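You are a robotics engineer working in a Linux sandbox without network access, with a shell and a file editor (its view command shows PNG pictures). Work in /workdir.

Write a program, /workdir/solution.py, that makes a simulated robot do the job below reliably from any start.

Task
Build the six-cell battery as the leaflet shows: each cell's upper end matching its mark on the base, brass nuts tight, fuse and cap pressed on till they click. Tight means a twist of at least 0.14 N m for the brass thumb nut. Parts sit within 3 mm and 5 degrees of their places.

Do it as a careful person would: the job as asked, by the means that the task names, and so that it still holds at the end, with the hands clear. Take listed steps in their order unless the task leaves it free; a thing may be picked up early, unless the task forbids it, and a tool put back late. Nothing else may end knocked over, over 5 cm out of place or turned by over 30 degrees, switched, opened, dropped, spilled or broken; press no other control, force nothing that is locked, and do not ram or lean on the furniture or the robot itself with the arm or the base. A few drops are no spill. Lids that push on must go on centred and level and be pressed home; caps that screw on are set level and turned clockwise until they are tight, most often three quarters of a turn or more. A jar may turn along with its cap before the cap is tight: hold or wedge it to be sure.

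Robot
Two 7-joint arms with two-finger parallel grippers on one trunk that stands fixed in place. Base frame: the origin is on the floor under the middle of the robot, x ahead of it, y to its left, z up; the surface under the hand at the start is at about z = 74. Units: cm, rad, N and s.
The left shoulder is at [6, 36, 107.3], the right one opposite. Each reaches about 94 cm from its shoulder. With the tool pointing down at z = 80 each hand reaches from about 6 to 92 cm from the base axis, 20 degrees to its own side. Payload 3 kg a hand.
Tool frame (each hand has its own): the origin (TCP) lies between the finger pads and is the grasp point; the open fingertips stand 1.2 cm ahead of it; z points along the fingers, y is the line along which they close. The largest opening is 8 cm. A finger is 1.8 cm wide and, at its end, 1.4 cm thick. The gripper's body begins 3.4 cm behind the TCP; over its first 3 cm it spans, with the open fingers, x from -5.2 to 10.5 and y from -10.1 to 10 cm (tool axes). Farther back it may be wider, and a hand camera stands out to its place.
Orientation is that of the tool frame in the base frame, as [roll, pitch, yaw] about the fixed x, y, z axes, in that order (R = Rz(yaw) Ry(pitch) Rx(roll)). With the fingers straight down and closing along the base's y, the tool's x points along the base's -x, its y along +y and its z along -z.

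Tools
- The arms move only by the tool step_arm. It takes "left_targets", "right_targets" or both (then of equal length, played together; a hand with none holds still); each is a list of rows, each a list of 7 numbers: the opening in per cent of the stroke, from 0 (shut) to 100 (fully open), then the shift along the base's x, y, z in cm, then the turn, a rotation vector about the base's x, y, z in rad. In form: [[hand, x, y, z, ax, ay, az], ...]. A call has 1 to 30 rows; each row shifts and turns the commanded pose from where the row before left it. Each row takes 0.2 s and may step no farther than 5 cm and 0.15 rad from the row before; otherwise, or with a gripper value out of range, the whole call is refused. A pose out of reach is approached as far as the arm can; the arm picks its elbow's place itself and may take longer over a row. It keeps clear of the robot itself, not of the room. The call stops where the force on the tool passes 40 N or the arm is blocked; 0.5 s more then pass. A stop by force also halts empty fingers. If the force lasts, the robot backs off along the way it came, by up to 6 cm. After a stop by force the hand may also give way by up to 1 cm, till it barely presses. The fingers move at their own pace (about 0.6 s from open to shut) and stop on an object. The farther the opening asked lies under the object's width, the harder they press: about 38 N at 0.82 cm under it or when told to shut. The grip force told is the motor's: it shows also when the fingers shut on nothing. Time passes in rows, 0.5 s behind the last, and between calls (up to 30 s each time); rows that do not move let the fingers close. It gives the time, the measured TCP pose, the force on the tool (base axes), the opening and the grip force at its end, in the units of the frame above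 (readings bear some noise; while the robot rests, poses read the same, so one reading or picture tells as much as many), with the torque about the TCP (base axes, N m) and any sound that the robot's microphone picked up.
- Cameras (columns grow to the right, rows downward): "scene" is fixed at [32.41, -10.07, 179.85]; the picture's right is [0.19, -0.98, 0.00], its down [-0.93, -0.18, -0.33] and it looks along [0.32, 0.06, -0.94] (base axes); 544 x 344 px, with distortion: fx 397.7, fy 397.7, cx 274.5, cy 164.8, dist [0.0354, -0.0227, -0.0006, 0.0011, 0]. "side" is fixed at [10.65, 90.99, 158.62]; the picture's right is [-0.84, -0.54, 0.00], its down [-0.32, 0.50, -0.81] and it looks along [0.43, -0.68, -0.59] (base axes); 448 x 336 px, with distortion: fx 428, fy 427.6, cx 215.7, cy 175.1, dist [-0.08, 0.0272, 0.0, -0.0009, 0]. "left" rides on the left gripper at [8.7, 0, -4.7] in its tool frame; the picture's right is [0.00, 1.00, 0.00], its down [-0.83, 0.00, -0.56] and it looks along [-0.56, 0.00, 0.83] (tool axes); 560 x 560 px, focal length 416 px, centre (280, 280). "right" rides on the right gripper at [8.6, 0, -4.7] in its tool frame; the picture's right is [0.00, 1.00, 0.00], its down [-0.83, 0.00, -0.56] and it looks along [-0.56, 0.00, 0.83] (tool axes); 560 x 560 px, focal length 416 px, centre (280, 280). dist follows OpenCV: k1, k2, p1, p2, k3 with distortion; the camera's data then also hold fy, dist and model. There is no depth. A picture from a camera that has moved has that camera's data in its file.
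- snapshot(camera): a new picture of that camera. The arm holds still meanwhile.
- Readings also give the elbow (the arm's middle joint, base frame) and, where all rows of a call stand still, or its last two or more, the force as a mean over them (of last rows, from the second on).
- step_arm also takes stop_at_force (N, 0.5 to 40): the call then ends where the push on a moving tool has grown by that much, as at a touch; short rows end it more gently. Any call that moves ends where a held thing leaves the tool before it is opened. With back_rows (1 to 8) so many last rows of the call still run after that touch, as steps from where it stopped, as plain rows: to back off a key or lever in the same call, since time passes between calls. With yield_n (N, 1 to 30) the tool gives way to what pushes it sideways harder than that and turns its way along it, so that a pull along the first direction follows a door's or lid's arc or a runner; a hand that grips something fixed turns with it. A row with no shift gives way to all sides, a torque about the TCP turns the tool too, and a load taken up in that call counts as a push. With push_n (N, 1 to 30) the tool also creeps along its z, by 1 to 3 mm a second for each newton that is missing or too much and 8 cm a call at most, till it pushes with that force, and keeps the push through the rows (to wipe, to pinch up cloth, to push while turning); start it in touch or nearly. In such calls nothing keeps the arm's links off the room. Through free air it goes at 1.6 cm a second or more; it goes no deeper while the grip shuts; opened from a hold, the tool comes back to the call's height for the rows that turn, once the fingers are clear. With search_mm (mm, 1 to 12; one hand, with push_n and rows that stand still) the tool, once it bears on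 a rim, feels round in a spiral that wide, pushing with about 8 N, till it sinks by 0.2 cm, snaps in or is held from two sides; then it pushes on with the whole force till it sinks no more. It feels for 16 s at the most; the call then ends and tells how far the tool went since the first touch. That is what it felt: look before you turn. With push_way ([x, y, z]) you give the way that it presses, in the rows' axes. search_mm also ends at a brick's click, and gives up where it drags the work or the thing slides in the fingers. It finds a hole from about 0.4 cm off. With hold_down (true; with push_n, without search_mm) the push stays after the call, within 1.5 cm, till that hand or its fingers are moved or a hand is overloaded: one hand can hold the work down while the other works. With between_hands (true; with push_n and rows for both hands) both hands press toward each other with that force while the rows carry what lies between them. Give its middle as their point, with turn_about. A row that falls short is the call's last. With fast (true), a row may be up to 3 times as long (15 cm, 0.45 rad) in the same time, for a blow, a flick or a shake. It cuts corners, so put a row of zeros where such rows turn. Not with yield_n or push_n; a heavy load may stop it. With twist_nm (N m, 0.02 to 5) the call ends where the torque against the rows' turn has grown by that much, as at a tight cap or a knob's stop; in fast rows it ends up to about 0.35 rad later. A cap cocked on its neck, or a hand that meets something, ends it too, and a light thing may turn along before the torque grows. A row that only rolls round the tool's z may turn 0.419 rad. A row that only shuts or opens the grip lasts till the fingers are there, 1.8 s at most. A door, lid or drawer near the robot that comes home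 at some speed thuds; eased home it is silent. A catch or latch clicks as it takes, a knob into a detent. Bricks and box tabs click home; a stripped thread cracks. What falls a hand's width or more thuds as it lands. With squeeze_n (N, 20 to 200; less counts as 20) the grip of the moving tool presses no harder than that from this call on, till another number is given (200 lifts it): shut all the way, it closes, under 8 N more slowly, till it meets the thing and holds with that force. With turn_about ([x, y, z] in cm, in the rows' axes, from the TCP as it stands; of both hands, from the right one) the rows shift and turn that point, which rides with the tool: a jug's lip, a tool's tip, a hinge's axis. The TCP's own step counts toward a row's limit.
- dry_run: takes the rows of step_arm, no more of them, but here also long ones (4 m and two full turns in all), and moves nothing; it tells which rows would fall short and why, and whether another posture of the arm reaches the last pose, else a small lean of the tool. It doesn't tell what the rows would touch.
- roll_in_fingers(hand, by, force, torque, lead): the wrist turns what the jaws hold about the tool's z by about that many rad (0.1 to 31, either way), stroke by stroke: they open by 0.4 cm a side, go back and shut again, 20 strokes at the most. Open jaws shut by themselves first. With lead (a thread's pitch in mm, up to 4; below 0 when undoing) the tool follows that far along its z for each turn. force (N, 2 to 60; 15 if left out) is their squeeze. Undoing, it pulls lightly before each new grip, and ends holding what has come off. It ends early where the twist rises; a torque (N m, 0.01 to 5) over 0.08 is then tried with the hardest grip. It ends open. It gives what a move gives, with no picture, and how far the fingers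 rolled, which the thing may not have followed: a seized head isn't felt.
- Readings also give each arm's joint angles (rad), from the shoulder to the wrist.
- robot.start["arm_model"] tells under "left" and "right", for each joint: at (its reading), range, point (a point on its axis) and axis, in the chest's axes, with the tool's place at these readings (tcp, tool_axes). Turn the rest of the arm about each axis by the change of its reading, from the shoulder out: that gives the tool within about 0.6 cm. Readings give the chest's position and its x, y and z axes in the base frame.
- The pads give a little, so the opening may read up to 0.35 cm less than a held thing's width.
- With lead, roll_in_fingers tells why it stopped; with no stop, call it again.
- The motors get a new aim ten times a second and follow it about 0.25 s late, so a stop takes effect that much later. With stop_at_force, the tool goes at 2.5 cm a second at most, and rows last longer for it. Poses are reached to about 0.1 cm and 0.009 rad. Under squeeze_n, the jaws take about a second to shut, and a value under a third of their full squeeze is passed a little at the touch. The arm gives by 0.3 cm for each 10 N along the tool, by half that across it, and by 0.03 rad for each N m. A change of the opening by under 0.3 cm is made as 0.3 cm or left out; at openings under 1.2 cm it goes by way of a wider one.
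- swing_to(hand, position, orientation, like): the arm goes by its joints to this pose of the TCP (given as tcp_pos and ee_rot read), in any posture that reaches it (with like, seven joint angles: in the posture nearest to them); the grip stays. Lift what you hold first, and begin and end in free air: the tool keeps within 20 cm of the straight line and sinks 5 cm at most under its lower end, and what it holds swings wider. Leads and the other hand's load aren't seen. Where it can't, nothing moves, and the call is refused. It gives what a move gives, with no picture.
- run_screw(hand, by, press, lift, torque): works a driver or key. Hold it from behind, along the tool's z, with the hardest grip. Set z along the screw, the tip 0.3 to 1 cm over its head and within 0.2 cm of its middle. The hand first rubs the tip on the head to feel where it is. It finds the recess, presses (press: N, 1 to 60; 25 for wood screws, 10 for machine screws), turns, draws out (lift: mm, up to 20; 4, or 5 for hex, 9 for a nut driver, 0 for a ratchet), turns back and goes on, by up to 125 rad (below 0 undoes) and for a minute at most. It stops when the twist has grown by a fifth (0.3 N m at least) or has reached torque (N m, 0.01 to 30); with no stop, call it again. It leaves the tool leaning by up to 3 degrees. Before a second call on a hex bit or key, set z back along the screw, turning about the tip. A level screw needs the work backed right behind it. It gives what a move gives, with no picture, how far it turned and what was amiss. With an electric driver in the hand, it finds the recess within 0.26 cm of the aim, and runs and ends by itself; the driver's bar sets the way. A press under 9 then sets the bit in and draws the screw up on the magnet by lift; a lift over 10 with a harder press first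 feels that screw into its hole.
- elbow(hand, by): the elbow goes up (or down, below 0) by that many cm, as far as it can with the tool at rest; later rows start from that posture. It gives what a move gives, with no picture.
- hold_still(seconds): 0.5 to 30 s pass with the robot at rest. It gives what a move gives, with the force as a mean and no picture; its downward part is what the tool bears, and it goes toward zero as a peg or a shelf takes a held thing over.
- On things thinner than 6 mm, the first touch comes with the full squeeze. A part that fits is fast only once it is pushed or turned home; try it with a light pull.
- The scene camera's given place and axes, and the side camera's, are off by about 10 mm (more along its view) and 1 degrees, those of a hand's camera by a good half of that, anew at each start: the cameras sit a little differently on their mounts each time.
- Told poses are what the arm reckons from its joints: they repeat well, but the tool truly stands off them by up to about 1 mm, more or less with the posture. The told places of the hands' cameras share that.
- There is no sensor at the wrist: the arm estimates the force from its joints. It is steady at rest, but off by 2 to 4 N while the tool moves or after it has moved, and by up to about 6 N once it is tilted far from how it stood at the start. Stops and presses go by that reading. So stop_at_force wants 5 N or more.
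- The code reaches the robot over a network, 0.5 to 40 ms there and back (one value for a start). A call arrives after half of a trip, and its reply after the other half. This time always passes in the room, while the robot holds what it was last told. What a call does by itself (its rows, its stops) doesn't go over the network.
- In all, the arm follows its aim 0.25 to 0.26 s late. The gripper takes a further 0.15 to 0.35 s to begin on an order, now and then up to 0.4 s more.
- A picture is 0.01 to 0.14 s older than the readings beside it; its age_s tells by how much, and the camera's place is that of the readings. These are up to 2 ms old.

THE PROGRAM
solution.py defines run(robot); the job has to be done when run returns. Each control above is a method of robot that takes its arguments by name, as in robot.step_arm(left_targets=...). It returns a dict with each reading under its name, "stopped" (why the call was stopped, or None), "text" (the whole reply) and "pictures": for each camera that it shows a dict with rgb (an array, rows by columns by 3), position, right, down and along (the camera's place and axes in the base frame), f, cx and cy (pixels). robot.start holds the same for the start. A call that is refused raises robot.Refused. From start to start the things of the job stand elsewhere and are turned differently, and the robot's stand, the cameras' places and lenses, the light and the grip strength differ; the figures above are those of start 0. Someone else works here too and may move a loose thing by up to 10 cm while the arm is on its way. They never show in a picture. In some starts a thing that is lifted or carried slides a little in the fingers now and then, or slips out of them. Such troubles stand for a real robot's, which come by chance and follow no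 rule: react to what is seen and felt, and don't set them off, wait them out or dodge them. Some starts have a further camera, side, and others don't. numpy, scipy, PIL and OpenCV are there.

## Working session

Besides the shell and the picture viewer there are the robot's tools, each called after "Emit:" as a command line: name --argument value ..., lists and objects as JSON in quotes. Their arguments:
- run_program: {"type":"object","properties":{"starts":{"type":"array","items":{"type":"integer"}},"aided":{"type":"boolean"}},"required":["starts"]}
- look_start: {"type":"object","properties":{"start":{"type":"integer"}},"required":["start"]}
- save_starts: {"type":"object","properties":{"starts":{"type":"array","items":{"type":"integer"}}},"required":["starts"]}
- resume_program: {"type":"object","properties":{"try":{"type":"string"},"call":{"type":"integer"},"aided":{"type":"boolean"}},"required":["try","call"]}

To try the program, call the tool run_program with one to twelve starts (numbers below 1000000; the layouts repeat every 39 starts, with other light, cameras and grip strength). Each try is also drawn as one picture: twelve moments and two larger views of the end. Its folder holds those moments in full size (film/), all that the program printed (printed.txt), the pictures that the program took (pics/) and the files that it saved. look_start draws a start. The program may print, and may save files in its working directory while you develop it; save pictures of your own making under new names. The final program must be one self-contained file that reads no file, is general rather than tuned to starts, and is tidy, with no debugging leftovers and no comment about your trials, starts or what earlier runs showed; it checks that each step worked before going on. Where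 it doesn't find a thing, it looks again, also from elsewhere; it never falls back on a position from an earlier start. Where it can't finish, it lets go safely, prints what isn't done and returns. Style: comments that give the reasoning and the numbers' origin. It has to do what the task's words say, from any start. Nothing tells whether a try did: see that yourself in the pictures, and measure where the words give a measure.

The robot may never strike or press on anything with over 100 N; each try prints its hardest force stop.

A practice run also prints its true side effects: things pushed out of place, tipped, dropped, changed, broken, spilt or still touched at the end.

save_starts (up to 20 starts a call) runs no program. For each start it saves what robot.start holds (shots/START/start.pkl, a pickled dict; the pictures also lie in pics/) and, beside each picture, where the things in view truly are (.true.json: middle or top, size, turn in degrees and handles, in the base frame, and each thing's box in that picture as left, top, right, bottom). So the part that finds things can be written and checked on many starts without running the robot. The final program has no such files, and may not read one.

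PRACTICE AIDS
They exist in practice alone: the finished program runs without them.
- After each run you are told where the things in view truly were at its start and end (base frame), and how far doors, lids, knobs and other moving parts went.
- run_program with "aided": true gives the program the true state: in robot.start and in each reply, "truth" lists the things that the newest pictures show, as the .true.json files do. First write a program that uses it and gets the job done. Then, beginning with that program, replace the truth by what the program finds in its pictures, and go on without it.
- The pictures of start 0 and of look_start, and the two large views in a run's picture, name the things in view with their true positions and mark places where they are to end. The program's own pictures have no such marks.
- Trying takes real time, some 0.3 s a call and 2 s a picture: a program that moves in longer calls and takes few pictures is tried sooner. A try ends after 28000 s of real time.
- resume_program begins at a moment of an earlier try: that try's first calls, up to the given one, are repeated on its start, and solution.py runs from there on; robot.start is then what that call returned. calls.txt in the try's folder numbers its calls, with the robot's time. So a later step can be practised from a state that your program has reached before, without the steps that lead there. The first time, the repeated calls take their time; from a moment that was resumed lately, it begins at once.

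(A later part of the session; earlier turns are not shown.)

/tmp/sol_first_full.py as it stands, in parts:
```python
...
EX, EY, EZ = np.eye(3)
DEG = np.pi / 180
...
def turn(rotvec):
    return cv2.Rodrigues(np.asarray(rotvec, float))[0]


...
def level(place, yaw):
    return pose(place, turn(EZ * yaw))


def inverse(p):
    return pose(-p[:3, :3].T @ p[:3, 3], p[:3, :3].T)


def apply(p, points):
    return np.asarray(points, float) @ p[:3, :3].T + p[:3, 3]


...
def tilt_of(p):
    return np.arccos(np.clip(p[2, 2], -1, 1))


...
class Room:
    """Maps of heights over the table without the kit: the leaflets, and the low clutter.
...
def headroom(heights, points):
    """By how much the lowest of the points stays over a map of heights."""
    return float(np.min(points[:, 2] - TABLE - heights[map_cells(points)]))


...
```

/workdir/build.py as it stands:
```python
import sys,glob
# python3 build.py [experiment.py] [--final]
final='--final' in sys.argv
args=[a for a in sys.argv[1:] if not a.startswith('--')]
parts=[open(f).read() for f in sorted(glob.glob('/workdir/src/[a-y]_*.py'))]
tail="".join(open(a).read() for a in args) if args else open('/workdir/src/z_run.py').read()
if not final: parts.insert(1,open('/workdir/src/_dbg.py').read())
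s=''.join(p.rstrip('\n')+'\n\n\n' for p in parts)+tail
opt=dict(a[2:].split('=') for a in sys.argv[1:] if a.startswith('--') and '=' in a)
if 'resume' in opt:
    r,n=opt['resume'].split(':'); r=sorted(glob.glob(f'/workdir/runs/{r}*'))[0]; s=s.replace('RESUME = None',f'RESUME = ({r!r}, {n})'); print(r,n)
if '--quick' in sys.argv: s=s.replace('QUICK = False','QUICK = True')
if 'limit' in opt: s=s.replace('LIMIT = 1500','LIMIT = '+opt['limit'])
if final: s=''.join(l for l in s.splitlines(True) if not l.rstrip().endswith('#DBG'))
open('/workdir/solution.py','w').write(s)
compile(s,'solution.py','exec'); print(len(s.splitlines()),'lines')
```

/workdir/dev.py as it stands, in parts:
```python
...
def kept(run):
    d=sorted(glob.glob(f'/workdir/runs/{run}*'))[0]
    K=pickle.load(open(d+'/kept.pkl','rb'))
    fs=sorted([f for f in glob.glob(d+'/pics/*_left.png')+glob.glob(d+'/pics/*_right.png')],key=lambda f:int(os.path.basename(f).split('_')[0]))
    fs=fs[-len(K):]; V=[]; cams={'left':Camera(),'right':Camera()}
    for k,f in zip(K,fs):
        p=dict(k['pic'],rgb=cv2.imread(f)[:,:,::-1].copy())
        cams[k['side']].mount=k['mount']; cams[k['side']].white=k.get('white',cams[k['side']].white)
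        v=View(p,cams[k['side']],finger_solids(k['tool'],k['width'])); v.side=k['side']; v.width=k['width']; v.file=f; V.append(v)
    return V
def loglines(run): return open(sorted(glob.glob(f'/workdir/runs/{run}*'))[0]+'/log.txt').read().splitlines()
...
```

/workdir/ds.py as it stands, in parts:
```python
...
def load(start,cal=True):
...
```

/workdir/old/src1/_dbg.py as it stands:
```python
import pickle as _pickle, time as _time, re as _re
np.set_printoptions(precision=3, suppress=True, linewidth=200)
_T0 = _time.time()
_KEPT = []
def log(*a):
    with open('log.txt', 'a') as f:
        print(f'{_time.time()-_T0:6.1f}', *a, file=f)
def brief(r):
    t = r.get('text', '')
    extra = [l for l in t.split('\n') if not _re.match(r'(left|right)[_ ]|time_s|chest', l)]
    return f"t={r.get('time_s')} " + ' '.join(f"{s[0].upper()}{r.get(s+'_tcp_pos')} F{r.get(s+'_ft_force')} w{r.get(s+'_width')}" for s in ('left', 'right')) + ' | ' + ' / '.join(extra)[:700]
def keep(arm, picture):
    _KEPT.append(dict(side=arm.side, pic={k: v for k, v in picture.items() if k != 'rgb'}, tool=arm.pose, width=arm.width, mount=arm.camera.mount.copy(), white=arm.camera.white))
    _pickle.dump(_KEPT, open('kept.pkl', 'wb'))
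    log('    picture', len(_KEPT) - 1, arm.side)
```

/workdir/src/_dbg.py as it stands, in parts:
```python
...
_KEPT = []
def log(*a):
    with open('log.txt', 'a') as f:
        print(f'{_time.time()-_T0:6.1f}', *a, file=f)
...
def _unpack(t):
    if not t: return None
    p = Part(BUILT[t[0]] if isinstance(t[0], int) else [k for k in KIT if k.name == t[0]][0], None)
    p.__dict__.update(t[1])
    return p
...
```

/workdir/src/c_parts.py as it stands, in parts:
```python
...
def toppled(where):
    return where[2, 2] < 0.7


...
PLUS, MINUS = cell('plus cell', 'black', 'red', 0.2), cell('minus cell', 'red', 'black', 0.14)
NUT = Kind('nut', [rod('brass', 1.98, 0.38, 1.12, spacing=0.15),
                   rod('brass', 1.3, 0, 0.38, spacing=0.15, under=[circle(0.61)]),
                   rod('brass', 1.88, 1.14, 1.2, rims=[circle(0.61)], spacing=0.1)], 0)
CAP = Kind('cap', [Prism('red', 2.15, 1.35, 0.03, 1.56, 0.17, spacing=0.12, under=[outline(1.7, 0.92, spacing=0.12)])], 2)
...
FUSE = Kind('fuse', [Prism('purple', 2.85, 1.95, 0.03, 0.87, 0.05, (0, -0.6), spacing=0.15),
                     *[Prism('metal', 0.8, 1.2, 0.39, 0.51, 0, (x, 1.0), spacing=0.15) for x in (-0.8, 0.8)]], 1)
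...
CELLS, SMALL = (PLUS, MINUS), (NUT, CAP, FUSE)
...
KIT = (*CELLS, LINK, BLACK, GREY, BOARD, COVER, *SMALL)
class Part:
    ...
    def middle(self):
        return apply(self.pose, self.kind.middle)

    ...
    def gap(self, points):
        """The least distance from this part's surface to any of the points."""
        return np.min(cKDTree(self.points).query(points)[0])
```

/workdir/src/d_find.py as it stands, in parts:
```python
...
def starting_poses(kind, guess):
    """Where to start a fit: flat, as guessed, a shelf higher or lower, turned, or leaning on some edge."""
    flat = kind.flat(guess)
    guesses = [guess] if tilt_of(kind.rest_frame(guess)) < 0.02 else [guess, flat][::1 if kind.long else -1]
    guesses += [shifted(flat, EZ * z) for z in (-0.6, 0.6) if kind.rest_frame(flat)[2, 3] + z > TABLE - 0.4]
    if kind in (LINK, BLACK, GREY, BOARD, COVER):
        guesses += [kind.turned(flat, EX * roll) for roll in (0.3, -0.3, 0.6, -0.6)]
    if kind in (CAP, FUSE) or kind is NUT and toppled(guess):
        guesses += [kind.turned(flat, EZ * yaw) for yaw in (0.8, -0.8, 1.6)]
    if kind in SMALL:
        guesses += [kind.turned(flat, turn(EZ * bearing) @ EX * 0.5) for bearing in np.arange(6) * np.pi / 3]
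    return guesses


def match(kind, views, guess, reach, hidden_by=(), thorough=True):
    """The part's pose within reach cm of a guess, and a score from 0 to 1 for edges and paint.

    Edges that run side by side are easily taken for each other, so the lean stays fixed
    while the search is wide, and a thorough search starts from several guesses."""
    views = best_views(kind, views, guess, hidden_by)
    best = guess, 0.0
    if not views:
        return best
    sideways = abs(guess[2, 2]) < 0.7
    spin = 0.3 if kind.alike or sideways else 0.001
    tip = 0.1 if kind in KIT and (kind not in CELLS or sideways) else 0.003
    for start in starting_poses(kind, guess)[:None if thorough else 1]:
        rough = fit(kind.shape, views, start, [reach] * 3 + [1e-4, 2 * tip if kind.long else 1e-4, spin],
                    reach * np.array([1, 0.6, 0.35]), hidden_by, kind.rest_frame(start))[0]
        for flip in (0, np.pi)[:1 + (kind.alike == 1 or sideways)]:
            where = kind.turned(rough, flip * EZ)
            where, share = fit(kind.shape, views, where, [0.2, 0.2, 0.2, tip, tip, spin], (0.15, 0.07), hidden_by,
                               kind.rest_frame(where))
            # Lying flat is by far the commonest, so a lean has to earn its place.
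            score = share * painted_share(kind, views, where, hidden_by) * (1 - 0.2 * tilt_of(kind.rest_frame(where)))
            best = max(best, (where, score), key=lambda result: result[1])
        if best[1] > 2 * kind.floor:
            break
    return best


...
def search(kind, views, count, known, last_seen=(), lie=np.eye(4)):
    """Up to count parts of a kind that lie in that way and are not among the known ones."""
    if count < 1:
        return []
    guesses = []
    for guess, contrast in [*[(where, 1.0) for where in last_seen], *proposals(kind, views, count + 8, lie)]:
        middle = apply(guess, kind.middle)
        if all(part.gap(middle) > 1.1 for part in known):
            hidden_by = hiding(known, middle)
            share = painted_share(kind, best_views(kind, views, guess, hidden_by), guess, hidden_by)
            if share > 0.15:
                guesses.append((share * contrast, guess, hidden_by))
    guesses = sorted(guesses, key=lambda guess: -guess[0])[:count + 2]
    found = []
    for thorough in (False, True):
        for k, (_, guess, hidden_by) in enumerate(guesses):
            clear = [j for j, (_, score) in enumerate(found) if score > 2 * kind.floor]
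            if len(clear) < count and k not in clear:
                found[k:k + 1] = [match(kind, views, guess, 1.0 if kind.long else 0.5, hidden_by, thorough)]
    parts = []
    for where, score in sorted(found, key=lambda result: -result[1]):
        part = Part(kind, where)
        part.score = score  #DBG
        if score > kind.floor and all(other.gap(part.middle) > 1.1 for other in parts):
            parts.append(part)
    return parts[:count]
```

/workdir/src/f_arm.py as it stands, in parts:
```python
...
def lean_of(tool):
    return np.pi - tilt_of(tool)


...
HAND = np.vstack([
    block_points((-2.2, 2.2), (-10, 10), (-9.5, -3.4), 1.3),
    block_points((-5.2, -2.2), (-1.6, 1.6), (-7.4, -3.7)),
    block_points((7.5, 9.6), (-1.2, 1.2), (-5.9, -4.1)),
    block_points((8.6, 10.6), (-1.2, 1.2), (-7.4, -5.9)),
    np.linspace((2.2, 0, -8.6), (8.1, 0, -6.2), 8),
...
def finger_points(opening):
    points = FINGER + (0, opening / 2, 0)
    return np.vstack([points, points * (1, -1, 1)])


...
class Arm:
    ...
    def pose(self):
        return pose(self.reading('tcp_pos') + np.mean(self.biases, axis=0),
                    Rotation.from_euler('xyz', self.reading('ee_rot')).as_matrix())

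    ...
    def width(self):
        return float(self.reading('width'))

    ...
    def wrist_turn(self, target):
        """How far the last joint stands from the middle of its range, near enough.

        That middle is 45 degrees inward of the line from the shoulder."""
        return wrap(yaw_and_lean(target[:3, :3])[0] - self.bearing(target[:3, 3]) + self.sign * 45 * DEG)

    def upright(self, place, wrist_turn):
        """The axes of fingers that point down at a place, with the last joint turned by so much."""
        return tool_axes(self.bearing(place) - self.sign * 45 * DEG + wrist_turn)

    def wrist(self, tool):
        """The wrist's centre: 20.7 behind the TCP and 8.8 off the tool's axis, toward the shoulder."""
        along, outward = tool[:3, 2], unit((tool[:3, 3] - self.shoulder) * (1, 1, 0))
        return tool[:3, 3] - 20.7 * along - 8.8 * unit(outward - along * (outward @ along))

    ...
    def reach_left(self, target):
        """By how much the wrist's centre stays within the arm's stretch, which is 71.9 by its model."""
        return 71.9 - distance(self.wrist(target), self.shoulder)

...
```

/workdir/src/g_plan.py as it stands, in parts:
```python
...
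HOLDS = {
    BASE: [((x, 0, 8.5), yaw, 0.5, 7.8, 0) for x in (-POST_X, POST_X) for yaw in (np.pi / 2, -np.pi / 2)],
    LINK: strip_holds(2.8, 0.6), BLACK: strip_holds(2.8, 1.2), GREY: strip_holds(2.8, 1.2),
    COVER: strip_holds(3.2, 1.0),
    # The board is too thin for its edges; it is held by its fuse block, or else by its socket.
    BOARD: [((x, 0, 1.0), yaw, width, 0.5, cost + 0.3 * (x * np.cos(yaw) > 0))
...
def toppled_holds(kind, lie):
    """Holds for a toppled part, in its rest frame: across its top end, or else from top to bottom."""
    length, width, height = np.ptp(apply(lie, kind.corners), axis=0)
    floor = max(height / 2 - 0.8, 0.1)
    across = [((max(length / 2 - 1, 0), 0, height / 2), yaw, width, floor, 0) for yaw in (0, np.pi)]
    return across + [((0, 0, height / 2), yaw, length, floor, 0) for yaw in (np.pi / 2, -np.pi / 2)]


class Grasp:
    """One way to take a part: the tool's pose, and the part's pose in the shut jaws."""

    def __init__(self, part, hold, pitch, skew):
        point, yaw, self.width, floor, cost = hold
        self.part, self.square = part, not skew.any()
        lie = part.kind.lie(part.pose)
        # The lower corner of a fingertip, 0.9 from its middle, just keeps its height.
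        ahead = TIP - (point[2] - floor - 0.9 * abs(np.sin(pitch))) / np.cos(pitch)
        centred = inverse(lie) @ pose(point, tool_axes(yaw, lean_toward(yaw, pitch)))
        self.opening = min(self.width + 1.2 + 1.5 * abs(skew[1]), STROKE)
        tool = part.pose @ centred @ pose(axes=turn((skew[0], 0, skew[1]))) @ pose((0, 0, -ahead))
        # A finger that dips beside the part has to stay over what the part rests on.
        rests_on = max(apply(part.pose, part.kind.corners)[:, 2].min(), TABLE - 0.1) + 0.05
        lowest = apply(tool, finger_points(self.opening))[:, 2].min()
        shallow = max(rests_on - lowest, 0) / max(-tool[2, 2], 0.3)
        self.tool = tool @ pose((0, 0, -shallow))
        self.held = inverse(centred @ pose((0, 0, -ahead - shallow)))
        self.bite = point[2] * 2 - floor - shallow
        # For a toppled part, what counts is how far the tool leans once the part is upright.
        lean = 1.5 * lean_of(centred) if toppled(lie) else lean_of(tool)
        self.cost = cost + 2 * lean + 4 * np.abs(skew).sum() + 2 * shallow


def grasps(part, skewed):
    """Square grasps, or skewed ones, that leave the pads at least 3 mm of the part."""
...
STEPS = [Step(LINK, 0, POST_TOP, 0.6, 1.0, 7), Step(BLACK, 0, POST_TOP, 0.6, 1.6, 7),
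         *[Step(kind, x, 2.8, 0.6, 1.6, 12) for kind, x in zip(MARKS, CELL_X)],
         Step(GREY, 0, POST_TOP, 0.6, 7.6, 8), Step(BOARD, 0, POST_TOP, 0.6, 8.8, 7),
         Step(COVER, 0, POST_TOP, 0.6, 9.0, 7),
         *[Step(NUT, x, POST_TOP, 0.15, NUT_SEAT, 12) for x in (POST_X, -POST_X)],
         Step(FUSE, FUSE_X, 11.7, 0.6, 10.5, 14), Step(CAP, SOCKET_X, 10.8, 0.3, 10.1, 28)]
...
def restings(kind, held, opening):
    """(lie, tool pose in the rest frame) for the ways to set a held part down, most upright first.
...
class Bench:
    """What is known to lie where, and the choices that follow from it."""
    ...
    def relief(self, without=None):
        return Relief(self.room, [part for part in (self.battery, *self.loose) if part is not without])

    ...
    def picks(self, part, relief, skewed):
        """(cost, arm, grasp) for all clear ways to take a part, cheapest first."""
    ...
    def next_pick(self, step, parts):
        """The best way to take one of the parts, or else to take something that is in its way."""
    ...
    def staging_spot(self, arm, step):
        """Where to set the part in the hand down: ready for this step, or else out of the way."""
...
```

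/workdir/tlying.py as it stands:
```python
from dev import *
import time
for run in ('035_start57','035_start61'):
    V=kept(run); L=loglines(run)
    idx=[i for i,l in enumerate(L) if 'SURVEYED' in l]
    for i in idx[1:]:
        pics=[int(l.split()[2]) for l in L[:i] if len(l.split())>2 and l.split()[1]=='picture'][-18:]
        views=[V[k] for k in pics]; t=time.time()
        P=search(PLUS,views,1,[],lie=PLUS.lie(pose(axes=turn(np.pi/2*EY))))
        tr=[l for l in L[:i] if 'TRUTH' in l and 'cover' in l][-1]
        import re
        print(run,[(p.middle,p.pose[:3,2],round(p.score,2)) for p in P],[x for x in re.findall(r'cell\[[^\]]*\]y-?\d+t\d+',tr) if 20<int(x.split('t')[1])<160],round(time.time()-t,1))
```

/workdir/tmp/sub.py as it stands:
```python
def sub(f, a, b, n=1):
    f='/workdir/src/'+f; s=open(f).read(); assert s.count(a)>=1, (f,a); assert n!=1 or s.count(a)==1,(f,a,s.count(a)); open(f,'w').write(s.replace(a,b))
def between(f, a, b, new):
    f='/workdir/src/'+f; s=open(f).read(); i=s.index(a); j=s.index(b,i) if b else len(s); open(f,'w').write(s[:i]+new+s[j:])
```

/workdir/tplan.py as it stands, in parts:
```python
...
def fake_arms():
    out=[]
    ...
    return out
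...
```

```bash
cd /workdir; python3 - <<'E'
exec(open('tmp/sub.py').read())
f='d_find.py'
sub(f,"""    if kind in (CAP, FUSE) or kind""","""    if kind in CELLS and toppled(guess):
        guesses += [flat @ pose(EZ * z) for z in (-0.8, 0.8)]
    if kind in (CAP, FUSE) or kind""")
sub(f,"""        if best[1] > 2 * kind.floor:
            break""","""        if best[1] > 2 * kind.floor and not sideways:
            break""")
sub(f,"""    for thorough in (False, True):
""","""    for thorough in (False, True)[bool(toppled(lie)):]:
""")
E
sed -i "s/tr=\[l for l in L\[:i\] if 'TRUTH' in l and 'cover' in l\]\[-1\]/tr=(['']+[l for l in L[:i] if 'TRUTH' in l and 'cover' in l])[-1]/" tlying.py; python3 tlying.py; cat tplan.py | head -40
```

```text
035_start57 [] [] 2.8
035_start57 [(array([ 70.471, -37.447,  75.083]), array([-0.921,  0.39 , -0.02 ]), np.float64(0.48))] ['cell[72.3, -32.7, 75.4]y61t84'] 1.2
035_start57 [(array([ 70.438, -37.42 ,  75.187]), array([-0.923,  0.383, -0.018]), np.float64(0.48))] ['cell[70.5, -37.4, 75.0]y67t90'] 1.1
035_start57 [(array([ 70.458, -37.438,  75.104]), array([-0.919,  0.393, -0.012]), np.float64(0.5))] ['cell[70.5, -37.4, 75.0]y67t90'] 1.1
035_start57 [(array([ 70.392, -37.408,  75.304]), array([-0.921,  0.389, -0.005]), np.float64(0.51))] ['cell[70.5, -37.4, 75.0]y67t90'] 1.1
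035_start57 [(array([ 70.453, -37.417,  75.151]), array([-0.922,  0.388, -0.014]), np.float64(0.56))] ['cell[70.5, -37.4, 75.0]y67t90'] 1.1
035_start57 [(array([ 70.485, -37.418,  75.13 ]), array([-0.921,  0.389, -0.02 ]), np.float64(0.57))] ['cell[70.5, -37.4, 75.0]y67t90'] 1.2
035_start61 [] [] 2.5
035_start61 [(array([ 78.767, -33.252,  75.061]), array([ 0.871, -0.492,  0.009]), np.float64(0.57))] ['cell[78.7, -33.3, 75.2]y-119t91'] 1.7
035_start61 [(array([ 78.78 , -33.224,  74.959]), array([ 0.87 , -0.493,  0.017]), np.float64(0.62))] ['cell[78.8, -33.3, 75.1]y-120t90'] 1.6
035_start61 [(array([ 78.738, -33.242,  75.116]), array([ 0.871, -0.492,  0.007]), np.float64(0.63))] ['cell[78.8, -33.3, 75.1]y-120t90'] 1.7
035_start61 [(array([ 78.761, -33.221,  75.102]), array([ 0.87 , -0.493,  0.008]), np.float64(0.58))] ['cell[78.8, -33.3, 75.1]y-120t90'] 1.6
035_start61 [(array([ 78.785, -33.242,  75.072]), array([ 0.872, -0.49 ,  0.007]), np.float64(0.58))] ['cell[78.8, -33.3, 75.1]y-120t90'] 1.6
035_start61 [(array([ 78.78 , -33.226,  74.897]), array([ 0.871, -0.491,  0.013]), np.float64(0.62))] ['cell[78.8, -33.3, 75.1]y-120t90'] 1.6
from ds import *
import time
class FakeRobot:
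    class Refused(Exception): pass
    def dry_run(self,**k): return {'text':'every row is in reach'}
def fake_arms():
    out=[]
    for side in ('left','right'):
        a=Arm.__new__(Arm); a.side=side; a.sign=1 if side=='left' else -1; a.shoulder=np.array([6,36*a.sign,107.3]); a.opening=8
        a.aim=a.home=pose((40,50*a.sign,110),DOWN); a.rig=type('R',(),{'robot':FakeRobot()}); a.load=None; out.append(a)
    out[1].other,out[0].other=out
    return out
def room_of(s):
    f=f'/workdir/tmp/room{s}.pkl'
    if not os.path.exists(f):
        S,C=load(s); pickle.dump(Room(S['left']+S['right'],parts_of(s)).__dict__,open(f,'wb'))
    r=Room.__new__(Room); r.__dict__=pickle.load(open(f,'rb')); return r
if __name__=='__main__':
  arms=fake_arms()
  for s in [int(a) for a in sys.argv[1:]] or starts():
    P=parts_of(s); R=room_of(s); t0=time.time(); o=[]
    for p in P:
        rel=Relief(R,[q for q in P if q is not p]); k=picks(arms,p,rel); tag=''
        if not k: k=picks(arms,p,rel,True); tag='s'
        if not k:
            rel=Relief(R,P[:1]); k=picks(arms,p,rel) or picks(arms,p,rel,True); tag='B'
        o.append(f"{p.kind.name[:4]} "+(f"{k[0][0]:.1f}{tag}" if k else f"NONE{p.middle[:2]}"))
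    print(s,' '.join(o),f'{time.time()-t0:.0f}s',flush=True)
```

```bash
cd /workdir; cat > tlying2.py <<'E'
from dev import *
import time
src=open('tplan.py').read(); exec(src[src.index('class FakeRobot'):src.index('def room_of')])
def bench_of(run,n):
    d=sorted(glob.glob(f'/workdir/runs/{run}*'))[0]
    s=pickle.load(open(f'{d}/state{n}.pkl','rb')); arms=fake_arms(); b=Bench(arms)
    b.battery,b.loose=_unpack(s['battery']),[_unpack(t) for t in s['loose']]
    b.room=Room.__new__(Room); b.room.__dict__=pickle.load(open(f"{d}/{s['room']}",'rb'))['room']; return b
exec(open('src/_dbg.py').read().replace("def log(*a):","def log_(*a):"))
if __name__=='__main__':
  for run,mid,ax in (('035_start57',[70.47,-37.45,75.05],[-.921,.39,0]),('035_start61',[78.77,-33.25,75.05],[.871,-.492,0])):
    n=[l.split()[2] for l in loglines(run) if 'STATE' in l][-1]; b=bench_of(run,n)
    lie=PLUS.lie(pose(axes=turn(np.pi/2*EY)))
    p=Part(PLUS,level((*mid[:2],74),np.arctan2(ax[1],ax[0]))@lie); b.loose.append(p); print(p.middle,p.pose[:3,2])
    t=time.time(); K=b.picks(p,b.relief(p),False); print([(round(c,1),a.side,round(lean_of(g.tool)/DEG),round(lean_of(inverse(g.held))/DEG),g.width.round(1)) for c,a,g in K[:8]],time.time()-t)
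    c,a,g=b.next_pick(STEPS[4],[p]); print(c,g.part.kind.name)
    for lie,tool in restings(PLUS,g.held,3.3): print(tilt_of(lie)/DEG,lean_of(tool)/DEG,tool[:3,3],apply(tool,HAND)[:,2].min(), tilt_of(tool@g.held)/DEG)
    a.load,a.held=p,g.held; b.loose.remove(p); a.rig.readings={a.side+'_width':2.05}; t=time.time()
    s=b.staging_spot(a,STEPS[4]); print(s[0],s[1][:3,3],s[1][:3,2],a.wrist(s[1]),time.time()-t)
  for kind in (NUT,CAP,FUSE):
    for r in (np.pi/2*EX,np.pi/2*EY,np.pi*EX):
        p=Part(kind,level((55,0,74),0.3)@kind.lie(pose(axes=turn(r)))); g=min(grasps(p,False),key=lambda g:g.cost)
        print(kind.name,r,round(g.cost,1),round(lean_of(g.tool)/DEG),round(g.width,1),[(round(tilt_of(l)/DEG),round(lean_of(t)/DEG),round(tilt_of(t@g.held)/DEG)) for l,t in restings(kind,g.held,g.opening)])
  for kind in KIT:
    for pitch in (0,23,-39):
        g=Grasp(Part(kind,pose(74*EZ)),HOLDS[kind][0],pitch*DEG,np.zeros(2))
        print(kind.name,pitch,[(round(tilt_of(l)/DEG),round(lean_of(t)/DEG),round(tilt_of(t@g.held)/DEG)) for l,t in restings(kind,g.held,g.opening)],end='; ')
    print()
E
python3 tlying2.py
```

```text
[ 70.47  -37.45   75.045] [-0.921  0.39   0.   ]
[(np.float64(4.6), 'right', 39, 51, np.float64(2.1)), (np.float64(5.1), 'right', 31, 59, np.float64(2.1)), (np.float64(5.6), 'right', 31, 59, np.float64(2.1)), (np.float64(6.5), 'right', 15, 90, np.float64(6.9)), (np.float64(6.5), 'right', 8, 90, np.float64(6.9)), (np.float64(6.5), 'right', 0, 90, np.float64(6.9)), (np.float64(6.5), 'right', 8, 90, np.float64(6.9)), (np.float64(6.8), 'right', 15, 90, np.float64(6.9))] 0.017073869705200195
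6.636482262400771 plus cell
0.0 50.99999999999998 [-0.699  0.     6.446] 1.5656218600137892 0.0
90.0 38.99999999999999 [3.026 0.    1.744] 1.3468814926306631 90.0
0.3722995649538363 [40.     1.301 80.446] [ 0.     0.777 -0.629] [ 32.758 -17.932  89.587] 1.0338401794433594
[ 78.77  -33.25   75.045] [ 0.871 -0.492  0.   ]
[] 0.011250734329223633Traceback (most recent call last):
  File "/workdir/tlying2.py", line 16, in <module>
    c,a,g=b.next_pick(STEPS[4],[p]); print(c,g.part.kind.name)
    ^^^^^
TypeError: cannot unpack non-iterable NoneType object
```

```bash
cd /workdir; cat > tmp/t1.py <<'E'
from tlying2 import *
run='035_start61'; n=[l.split()[2] for l in loglines(run) if 'STATE' in l][-1]; b=bench_of(run,n)
lie=PLUS.lie(pose(axes=turn(np.pi/2*EY)))
p=Part(PLUS,level((78.77,-33.25,74),np.arctan2(-.492,.871))@lie); b.loose.append(p)
rel=b.relief(p)
print([(q.kind.name,q.middle.round(1)) for q in b.loose if q.gap(p.middle)<20])
for g in grasps(p,False):
    a=b.arms[1]
    print(round(g.width,1),round(lean_of(g.tool)/DEG),round(lean_of(inverse(g.held))/DEG),round(a.reach_left(g.tool),1),round(a.wrist_turn(g.tool)/DEG),round(headroom(rel.wide,apply(g.tool,HAND)),1),round(headroom(rel.narrow,apply(g.tool,finger_points(g.opening))),1),end=' | ')
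V=kept(run); ims=[v.rgb[:,:,::-1] for v in V[-3:]]
cv2.imwrite('tmp/a.png',np.hstack(ims))
E
PYTHONPATH=. python3 tmp/t1.py
```

```text
Traceback (most recent call last):
  File "/workdir/tmp/t1.py", line 1, in <module>
    from tlying2 import *
  File "/workdir/tlying2.py", line 1, in <module>
    from dev import *
  File "/workdir/dev.py", line 2, in <module>
    exec("".join(open(f).read() for f in sorted(glob.glob("/workdir/src/[a-y]_*.py"))))
    ~~~~^^^^^^^^^^^^^^^^^^^^^^^^^^^^^^^^^^^^^^^^^^^^^^^^^^^^^^^^^^^^^^^^^^^^^^^^^^^^^^^
  File "<string>", line 4, in <module>
ModuleNotFoundError: No module named 'cv2'
```

View /workdir/tmp/a.png

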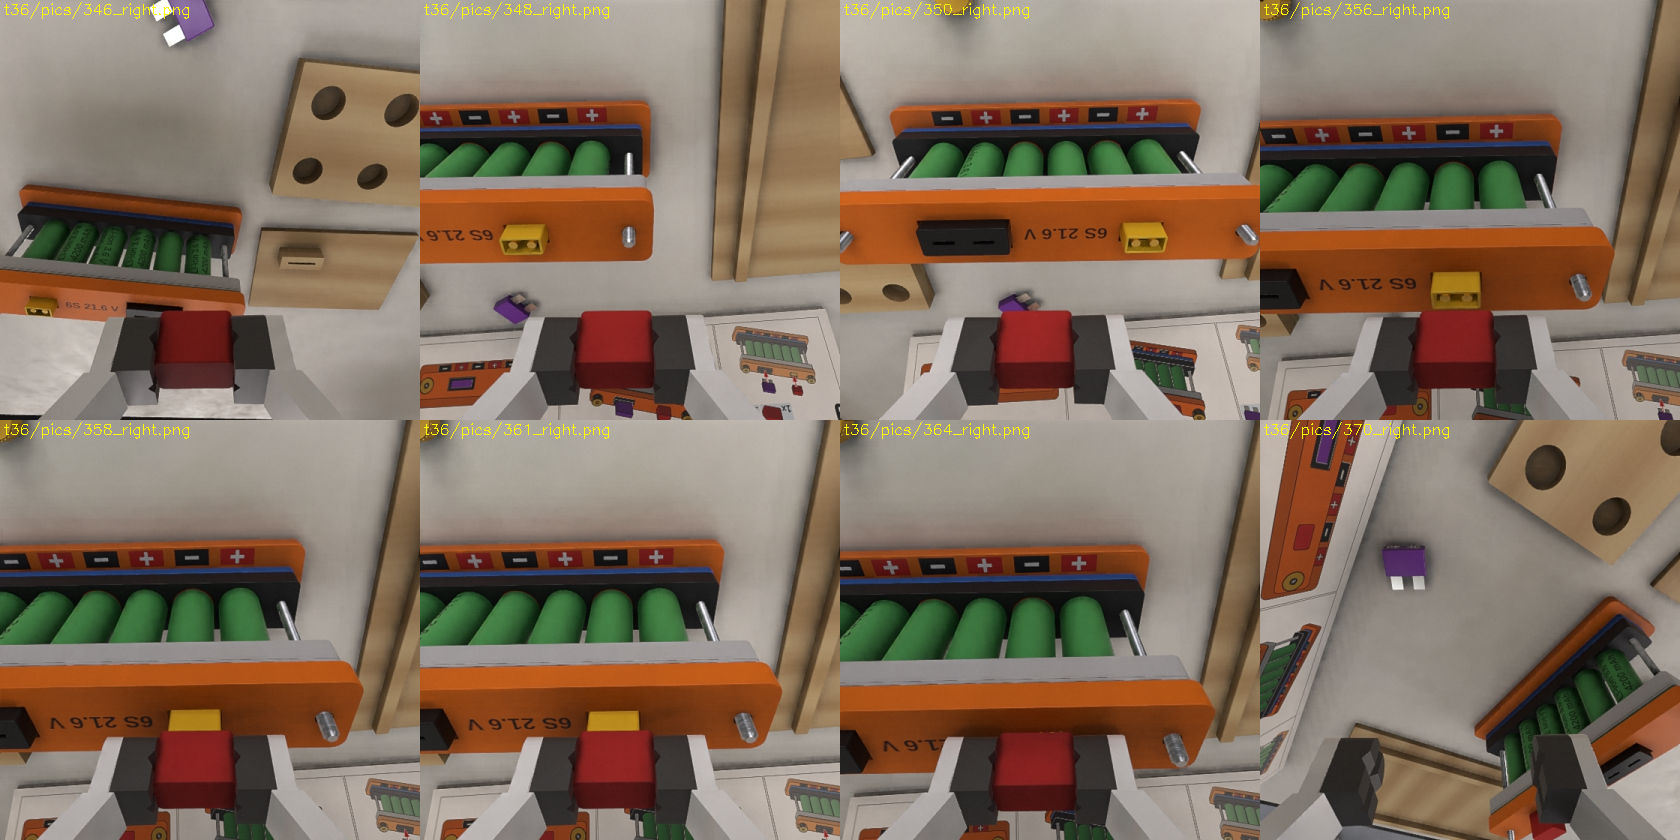

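```bash
cd /workdir; cp tmp/t1.py t1.py; sed -i 's/np.hstack(ims))/cv2.resize(np.hstack(ims),None,fx=.7,fy=.7))/' t1.py; python3 t1.py
```

```text
[('minus cell', array([ 68.7, -19.9,  78. ])), ('plus cell', array([ 78.8, -33.2,  75. ]))]
2.1 0 90 4.8 -76 -4.3 -2.2 | 2.1 8 98 7.1 -76 -3.4 -2.4 | 2.1 8 82 2.4 -76 -5.7 -2.2 | 2.1 15 105 8.8 -76 -1.6 -2.2 | 2.1 15 75 0.1 -76 -6.9 -2.2 | 2.1 23 113 10.4 -76 0.1 -2.0 | 2.1 23 67 -2.7 -76 -8.3 -2.2 | 2.1 31 121 11.6 -76 0.3 -1.8 | 2.1 31 59 -5.6 -75 -10.3 -2.4 | 2.1 39 51 -8.6 -75 -13.4 -3.8 | 2.1 0 90 4.8 104 -10.4 -2.2 | 2.1 8 82 2.4 104 -12.6 -2.2 | 2.1 8 98 7.1 104 -7.4 -2.4 | 2.1 15 75 0.1 104 -14.5 -2.2 | 2.1 15 105 8.8 104 -5.3 -2.2 | 2.1 23 67 -2.7 104 -16.6 -2.2 | 2.1 23 113 10.4 104 -2.6 -2.0 | 2.1 31 59 -5.6 105 -18.8 -2.4 | 2.1 31 121 11.6 104 0.5 -1.8 | 2.1 39 129 12.4 104 1.3 -1.2 | 6.9 0 90 6.9 13 -8.5 -3.7 | 6.9 8 90 8.2 13 -7.6 -3.5 | 6.9 8 90 5.4 13 -9.2 -3.7 | 6.9 15 90 9.2 13 -6.8 -3.3 | 6.9 15 90 3.9 13 -10.0 -3.2 | 6.9 23 90 10.1 14 -6.1 -3.0 | 6.9 23 90 2.0 13 -10.9 -3.2 | 6.9 31 90 10.7 14 -5.5 -2.8 | 6.9 31 90 0.0 13 -11.4 -3.4 | 6.9 39 90 -2.1 13 -12.4 -3.8 | 6.9 0 90 6.9 -167 -8.5 -3.7 | 6.9 8 90 5.4 -167 -9.2 -3.7 | 6.9 8 90 8.2 -167 -7.6 -3.5 | 6.9 15 90 3.9 -167 -10.0 -3.2 | 6.9 15 90 9.2 -167 -6.8 -3.3 | 6.9 23 90 2.0 -167 -10.9 -3.2 | 6.9 23 90 10.1 -166 -6.1 -3.0 | 6.9 31 90 0.0 -167 -11.4 -3.4 | 6.9 31 90 10.7 -166 -5.5 -2.8 | 6.9 39 90 11.0 -166 -5.1 -2.7 | 
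```

View /workdir/tmp/a.png

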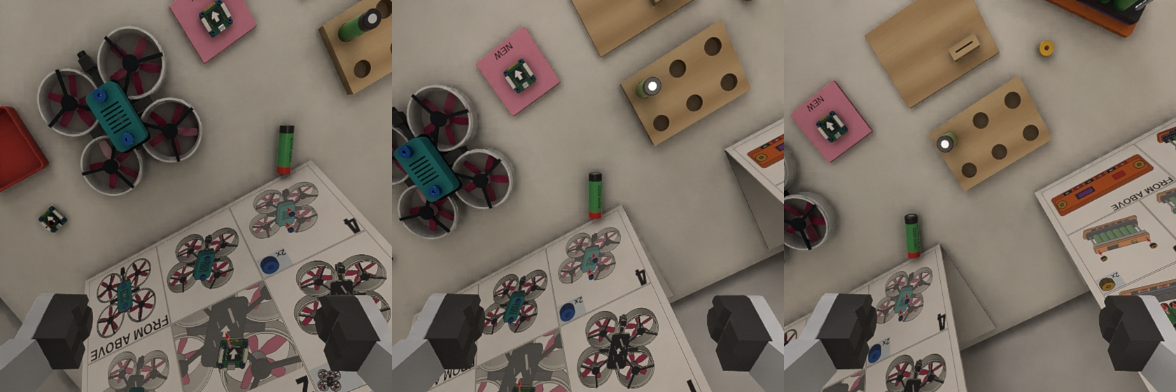

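```bash
cd /workdir; python3 - <<'E'
exec(open('tmp/sub.py').read())
f='g_plan.py'
between(f,'    """Holds for a toppled part',"class Grasp",'''    """Holds for a toppled part, in its rest frame: across it, best at its top end, or from top to bottom."""
    length, width, height = np.ptp(apply(lie, kind.corners), axis=0)
    floor = max(height / 2 - 0.8, 0.1)
    places = ((2.5, 0), (0, 1), (-2.5, 1.2)) if kind in CELLS else ((0, 0),)
    return [*[((x, 0, height / 2), yaw, width, floor, cost) for x, cost in places for yaw in (0, np.pi)],
            *[((0, 0, height / 2), yaw, length, floor, 1.0 * (kind in CELLS)) for yaw in (np.pi / 2, -np.pi / 2)]]


''')
sub(f,"""        # For a toppled part, what counts is how far the tool leans once the part is upright.
        lean = 1.5 * lean_of(centred) if toppled(lie) else lean_of(tool)
        self.cost = cost + 2 * lean + 4 * np.abs(skew).sum() + 2 * shallow
""","""        self.cost = cost + 2 * lean_of(tool) + 4 * np.abs(skew).sum() + 2 * shallow
        if toppled(lie):
            # What counts more is the tool's lean after a quarter turn toward upright; 75 degrees is too much.
            self.cost += 6 * min(lean_of(centred) - tilt_of(lie) + np.pi / 2, 75 * DEG) - 1.5 * lean_of(tool) - 5
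""")
E
python3 tlying2.py
```

```text
[ 70.47  -37.45   75.045] [-0.921  0.39   0.   ]
[(np.float64(2.6), 'right', 39, 51, np.float64(2.1)), (np.float64(3.4), 'right', 31, 59, np.float64(2.1)), (np.float64(4.0), 'right', 31, 59, np.float64(2.1)), (np.float64(5.6), 'right', 0, 90, np.float64(6.9)), (np.float64(5.7), 'right', 8, 90, np.float64(6.9)), (np.float64(5.7), 'right', 8, 90, np.float64(6.9)), (np.float64(5.7), 'right', 15, 90, np.float64(6.9)), (np.float64(5.8), 'right', 31, 121, np.float64(2.1))] 0.030282258987426758
4.647115555374752 plus cell
0.0 50.99999999999998 [-0.699  0.     6.486] 1.6056218600137893 0.0
90.0 38.99999999999999 [3.066 0.    1.744] 1.3468814926306631 90.0
0.3722995649538363 [40.     1.301 80.486] [ 0.     0.777 -0.629] [ 32.758 -17.932  89.627] 1.0907566547393799
[ 78.77  -33.25   75.045] [ 0.871 -0.492  0.   ]
[(np.float64(6.3), 'right', 8, 98, np.float64(2.1)), (np.float64(6.4), 'right', 0, 90, np.float64(2.1)), (np.float64(6.5), 'right', 8, 82, np.float64(2.1)), (np.float64(6.6), 'right', 23, 113, np.float64(2.1)), (np.float64(6.6), 'right', 15, 105, np.float64(2.1)), (np.float64(6.8), 'right', 31, 121, np.float64(2.1)), (np.float64(6.9), 'right', 15, 105, np.float64(2.1)), (np.float64(6.9), 'right', 15, 75, np.float64(2.1))] 0.02870488166809082
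8.282608596533395 plus cell
90.0 7.99999999999996 [-0.072  0.     1.559] 4.28255874898356 90.0
1.0123974632073276 [40.    -4.072 75.559] [ 0.     0.139 -0.99 ] [ 33.556 -12.887  95.223] 0.5736947059631348
nut [1.571 0.    0.   ] 0.7 39 2.0 [(0, 30, 21), (90, 39, 90)]
nut [0.    1.571 0.   ] 0.7 39 2.0 [(0, 30, 21), (90, 39, 90)]
nut [3.142 0.    0.   ] 0.7 39 2.0 [(90, 32, 109)]
cap [1.571 0.    0.   ] 0.7 39 2.2 [(0, 31, 20), (90, 39, 90)]
cap [0.    1.571 0.   ] 0.7 39 1.4 [(0, 30, 21), (90, 39, 90)]
cap [3.142 0.    0.   ] 0.7 39 2.2 [(90, 30, 111)]
fuse [1.571 0.    0.   ] 0.7 39 2.8 [(0, 30, 21), (90, 39, 90)]
fuse [0.    1.571 0.   ] 0.7 39 3.2 [(0, 29, 22), (90, 39, 90)]
fuse [3.142 0.    0.   ] 0.7 39 2.8 [(90, 33, 108)]
plus cell 0 [(0, 0, 0)]; plus cell 23 [(0, 23, 0)]; plus cell -39 [(0, 39, 0)]; 
minus cell 0 [(0, 0, 0)]; minus cell 23 [(0, 23, 0)]; minus cell -39 [(0, 39, 0)]; 
link strip 0 [(0, 0, 0)]; link strip 23 [(0, 23, 0)]; link strip -39 [(0, 39, 0)]; 
black holder 0 [(0, 0, 0)]; black holder 23 [(0, 23, 0)]; black holder -39 [(0, 39, 0)]; 
grey holder 0 [(0, 0, 0)]; grey holder 23 [(0, 23, 0)]; grey holder -39 [(0, 39, 0)]; 
contact board 0 [(0, 0, 0)]; contact board 23 [(0, 23, 0)]; contact board -39 [(0, 39, 0)]; 
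cover 0 [(0, 0, 0)]; cover 23 [(0, 23, 0)]; cover -39 [(0, 39, 0)]; 
nut 0 [(0, 0, 0)]; nut 23 [(0, 23, 0), (90, 46, 69)]; nut -39 [(0, 39, 0), (90, 32, 71)]; 
cap 0 [(0, 0, 0)]; cap 23 [(0, 23, 0), (90, 49, 72)]; cap -39 [(0, 39, 0), (90, 33, 72)]; 
fuse 0 [(0, 0, 0)]; fuse 23 [(0, 23, 0), (90, 55, 78)]; fuse -39 [(0, 39, 0), (90, 34, 73)]; 
```

```bash
cd /workdir; python3 build.py --quick --limit=2700
```

```text
2167 lines
```

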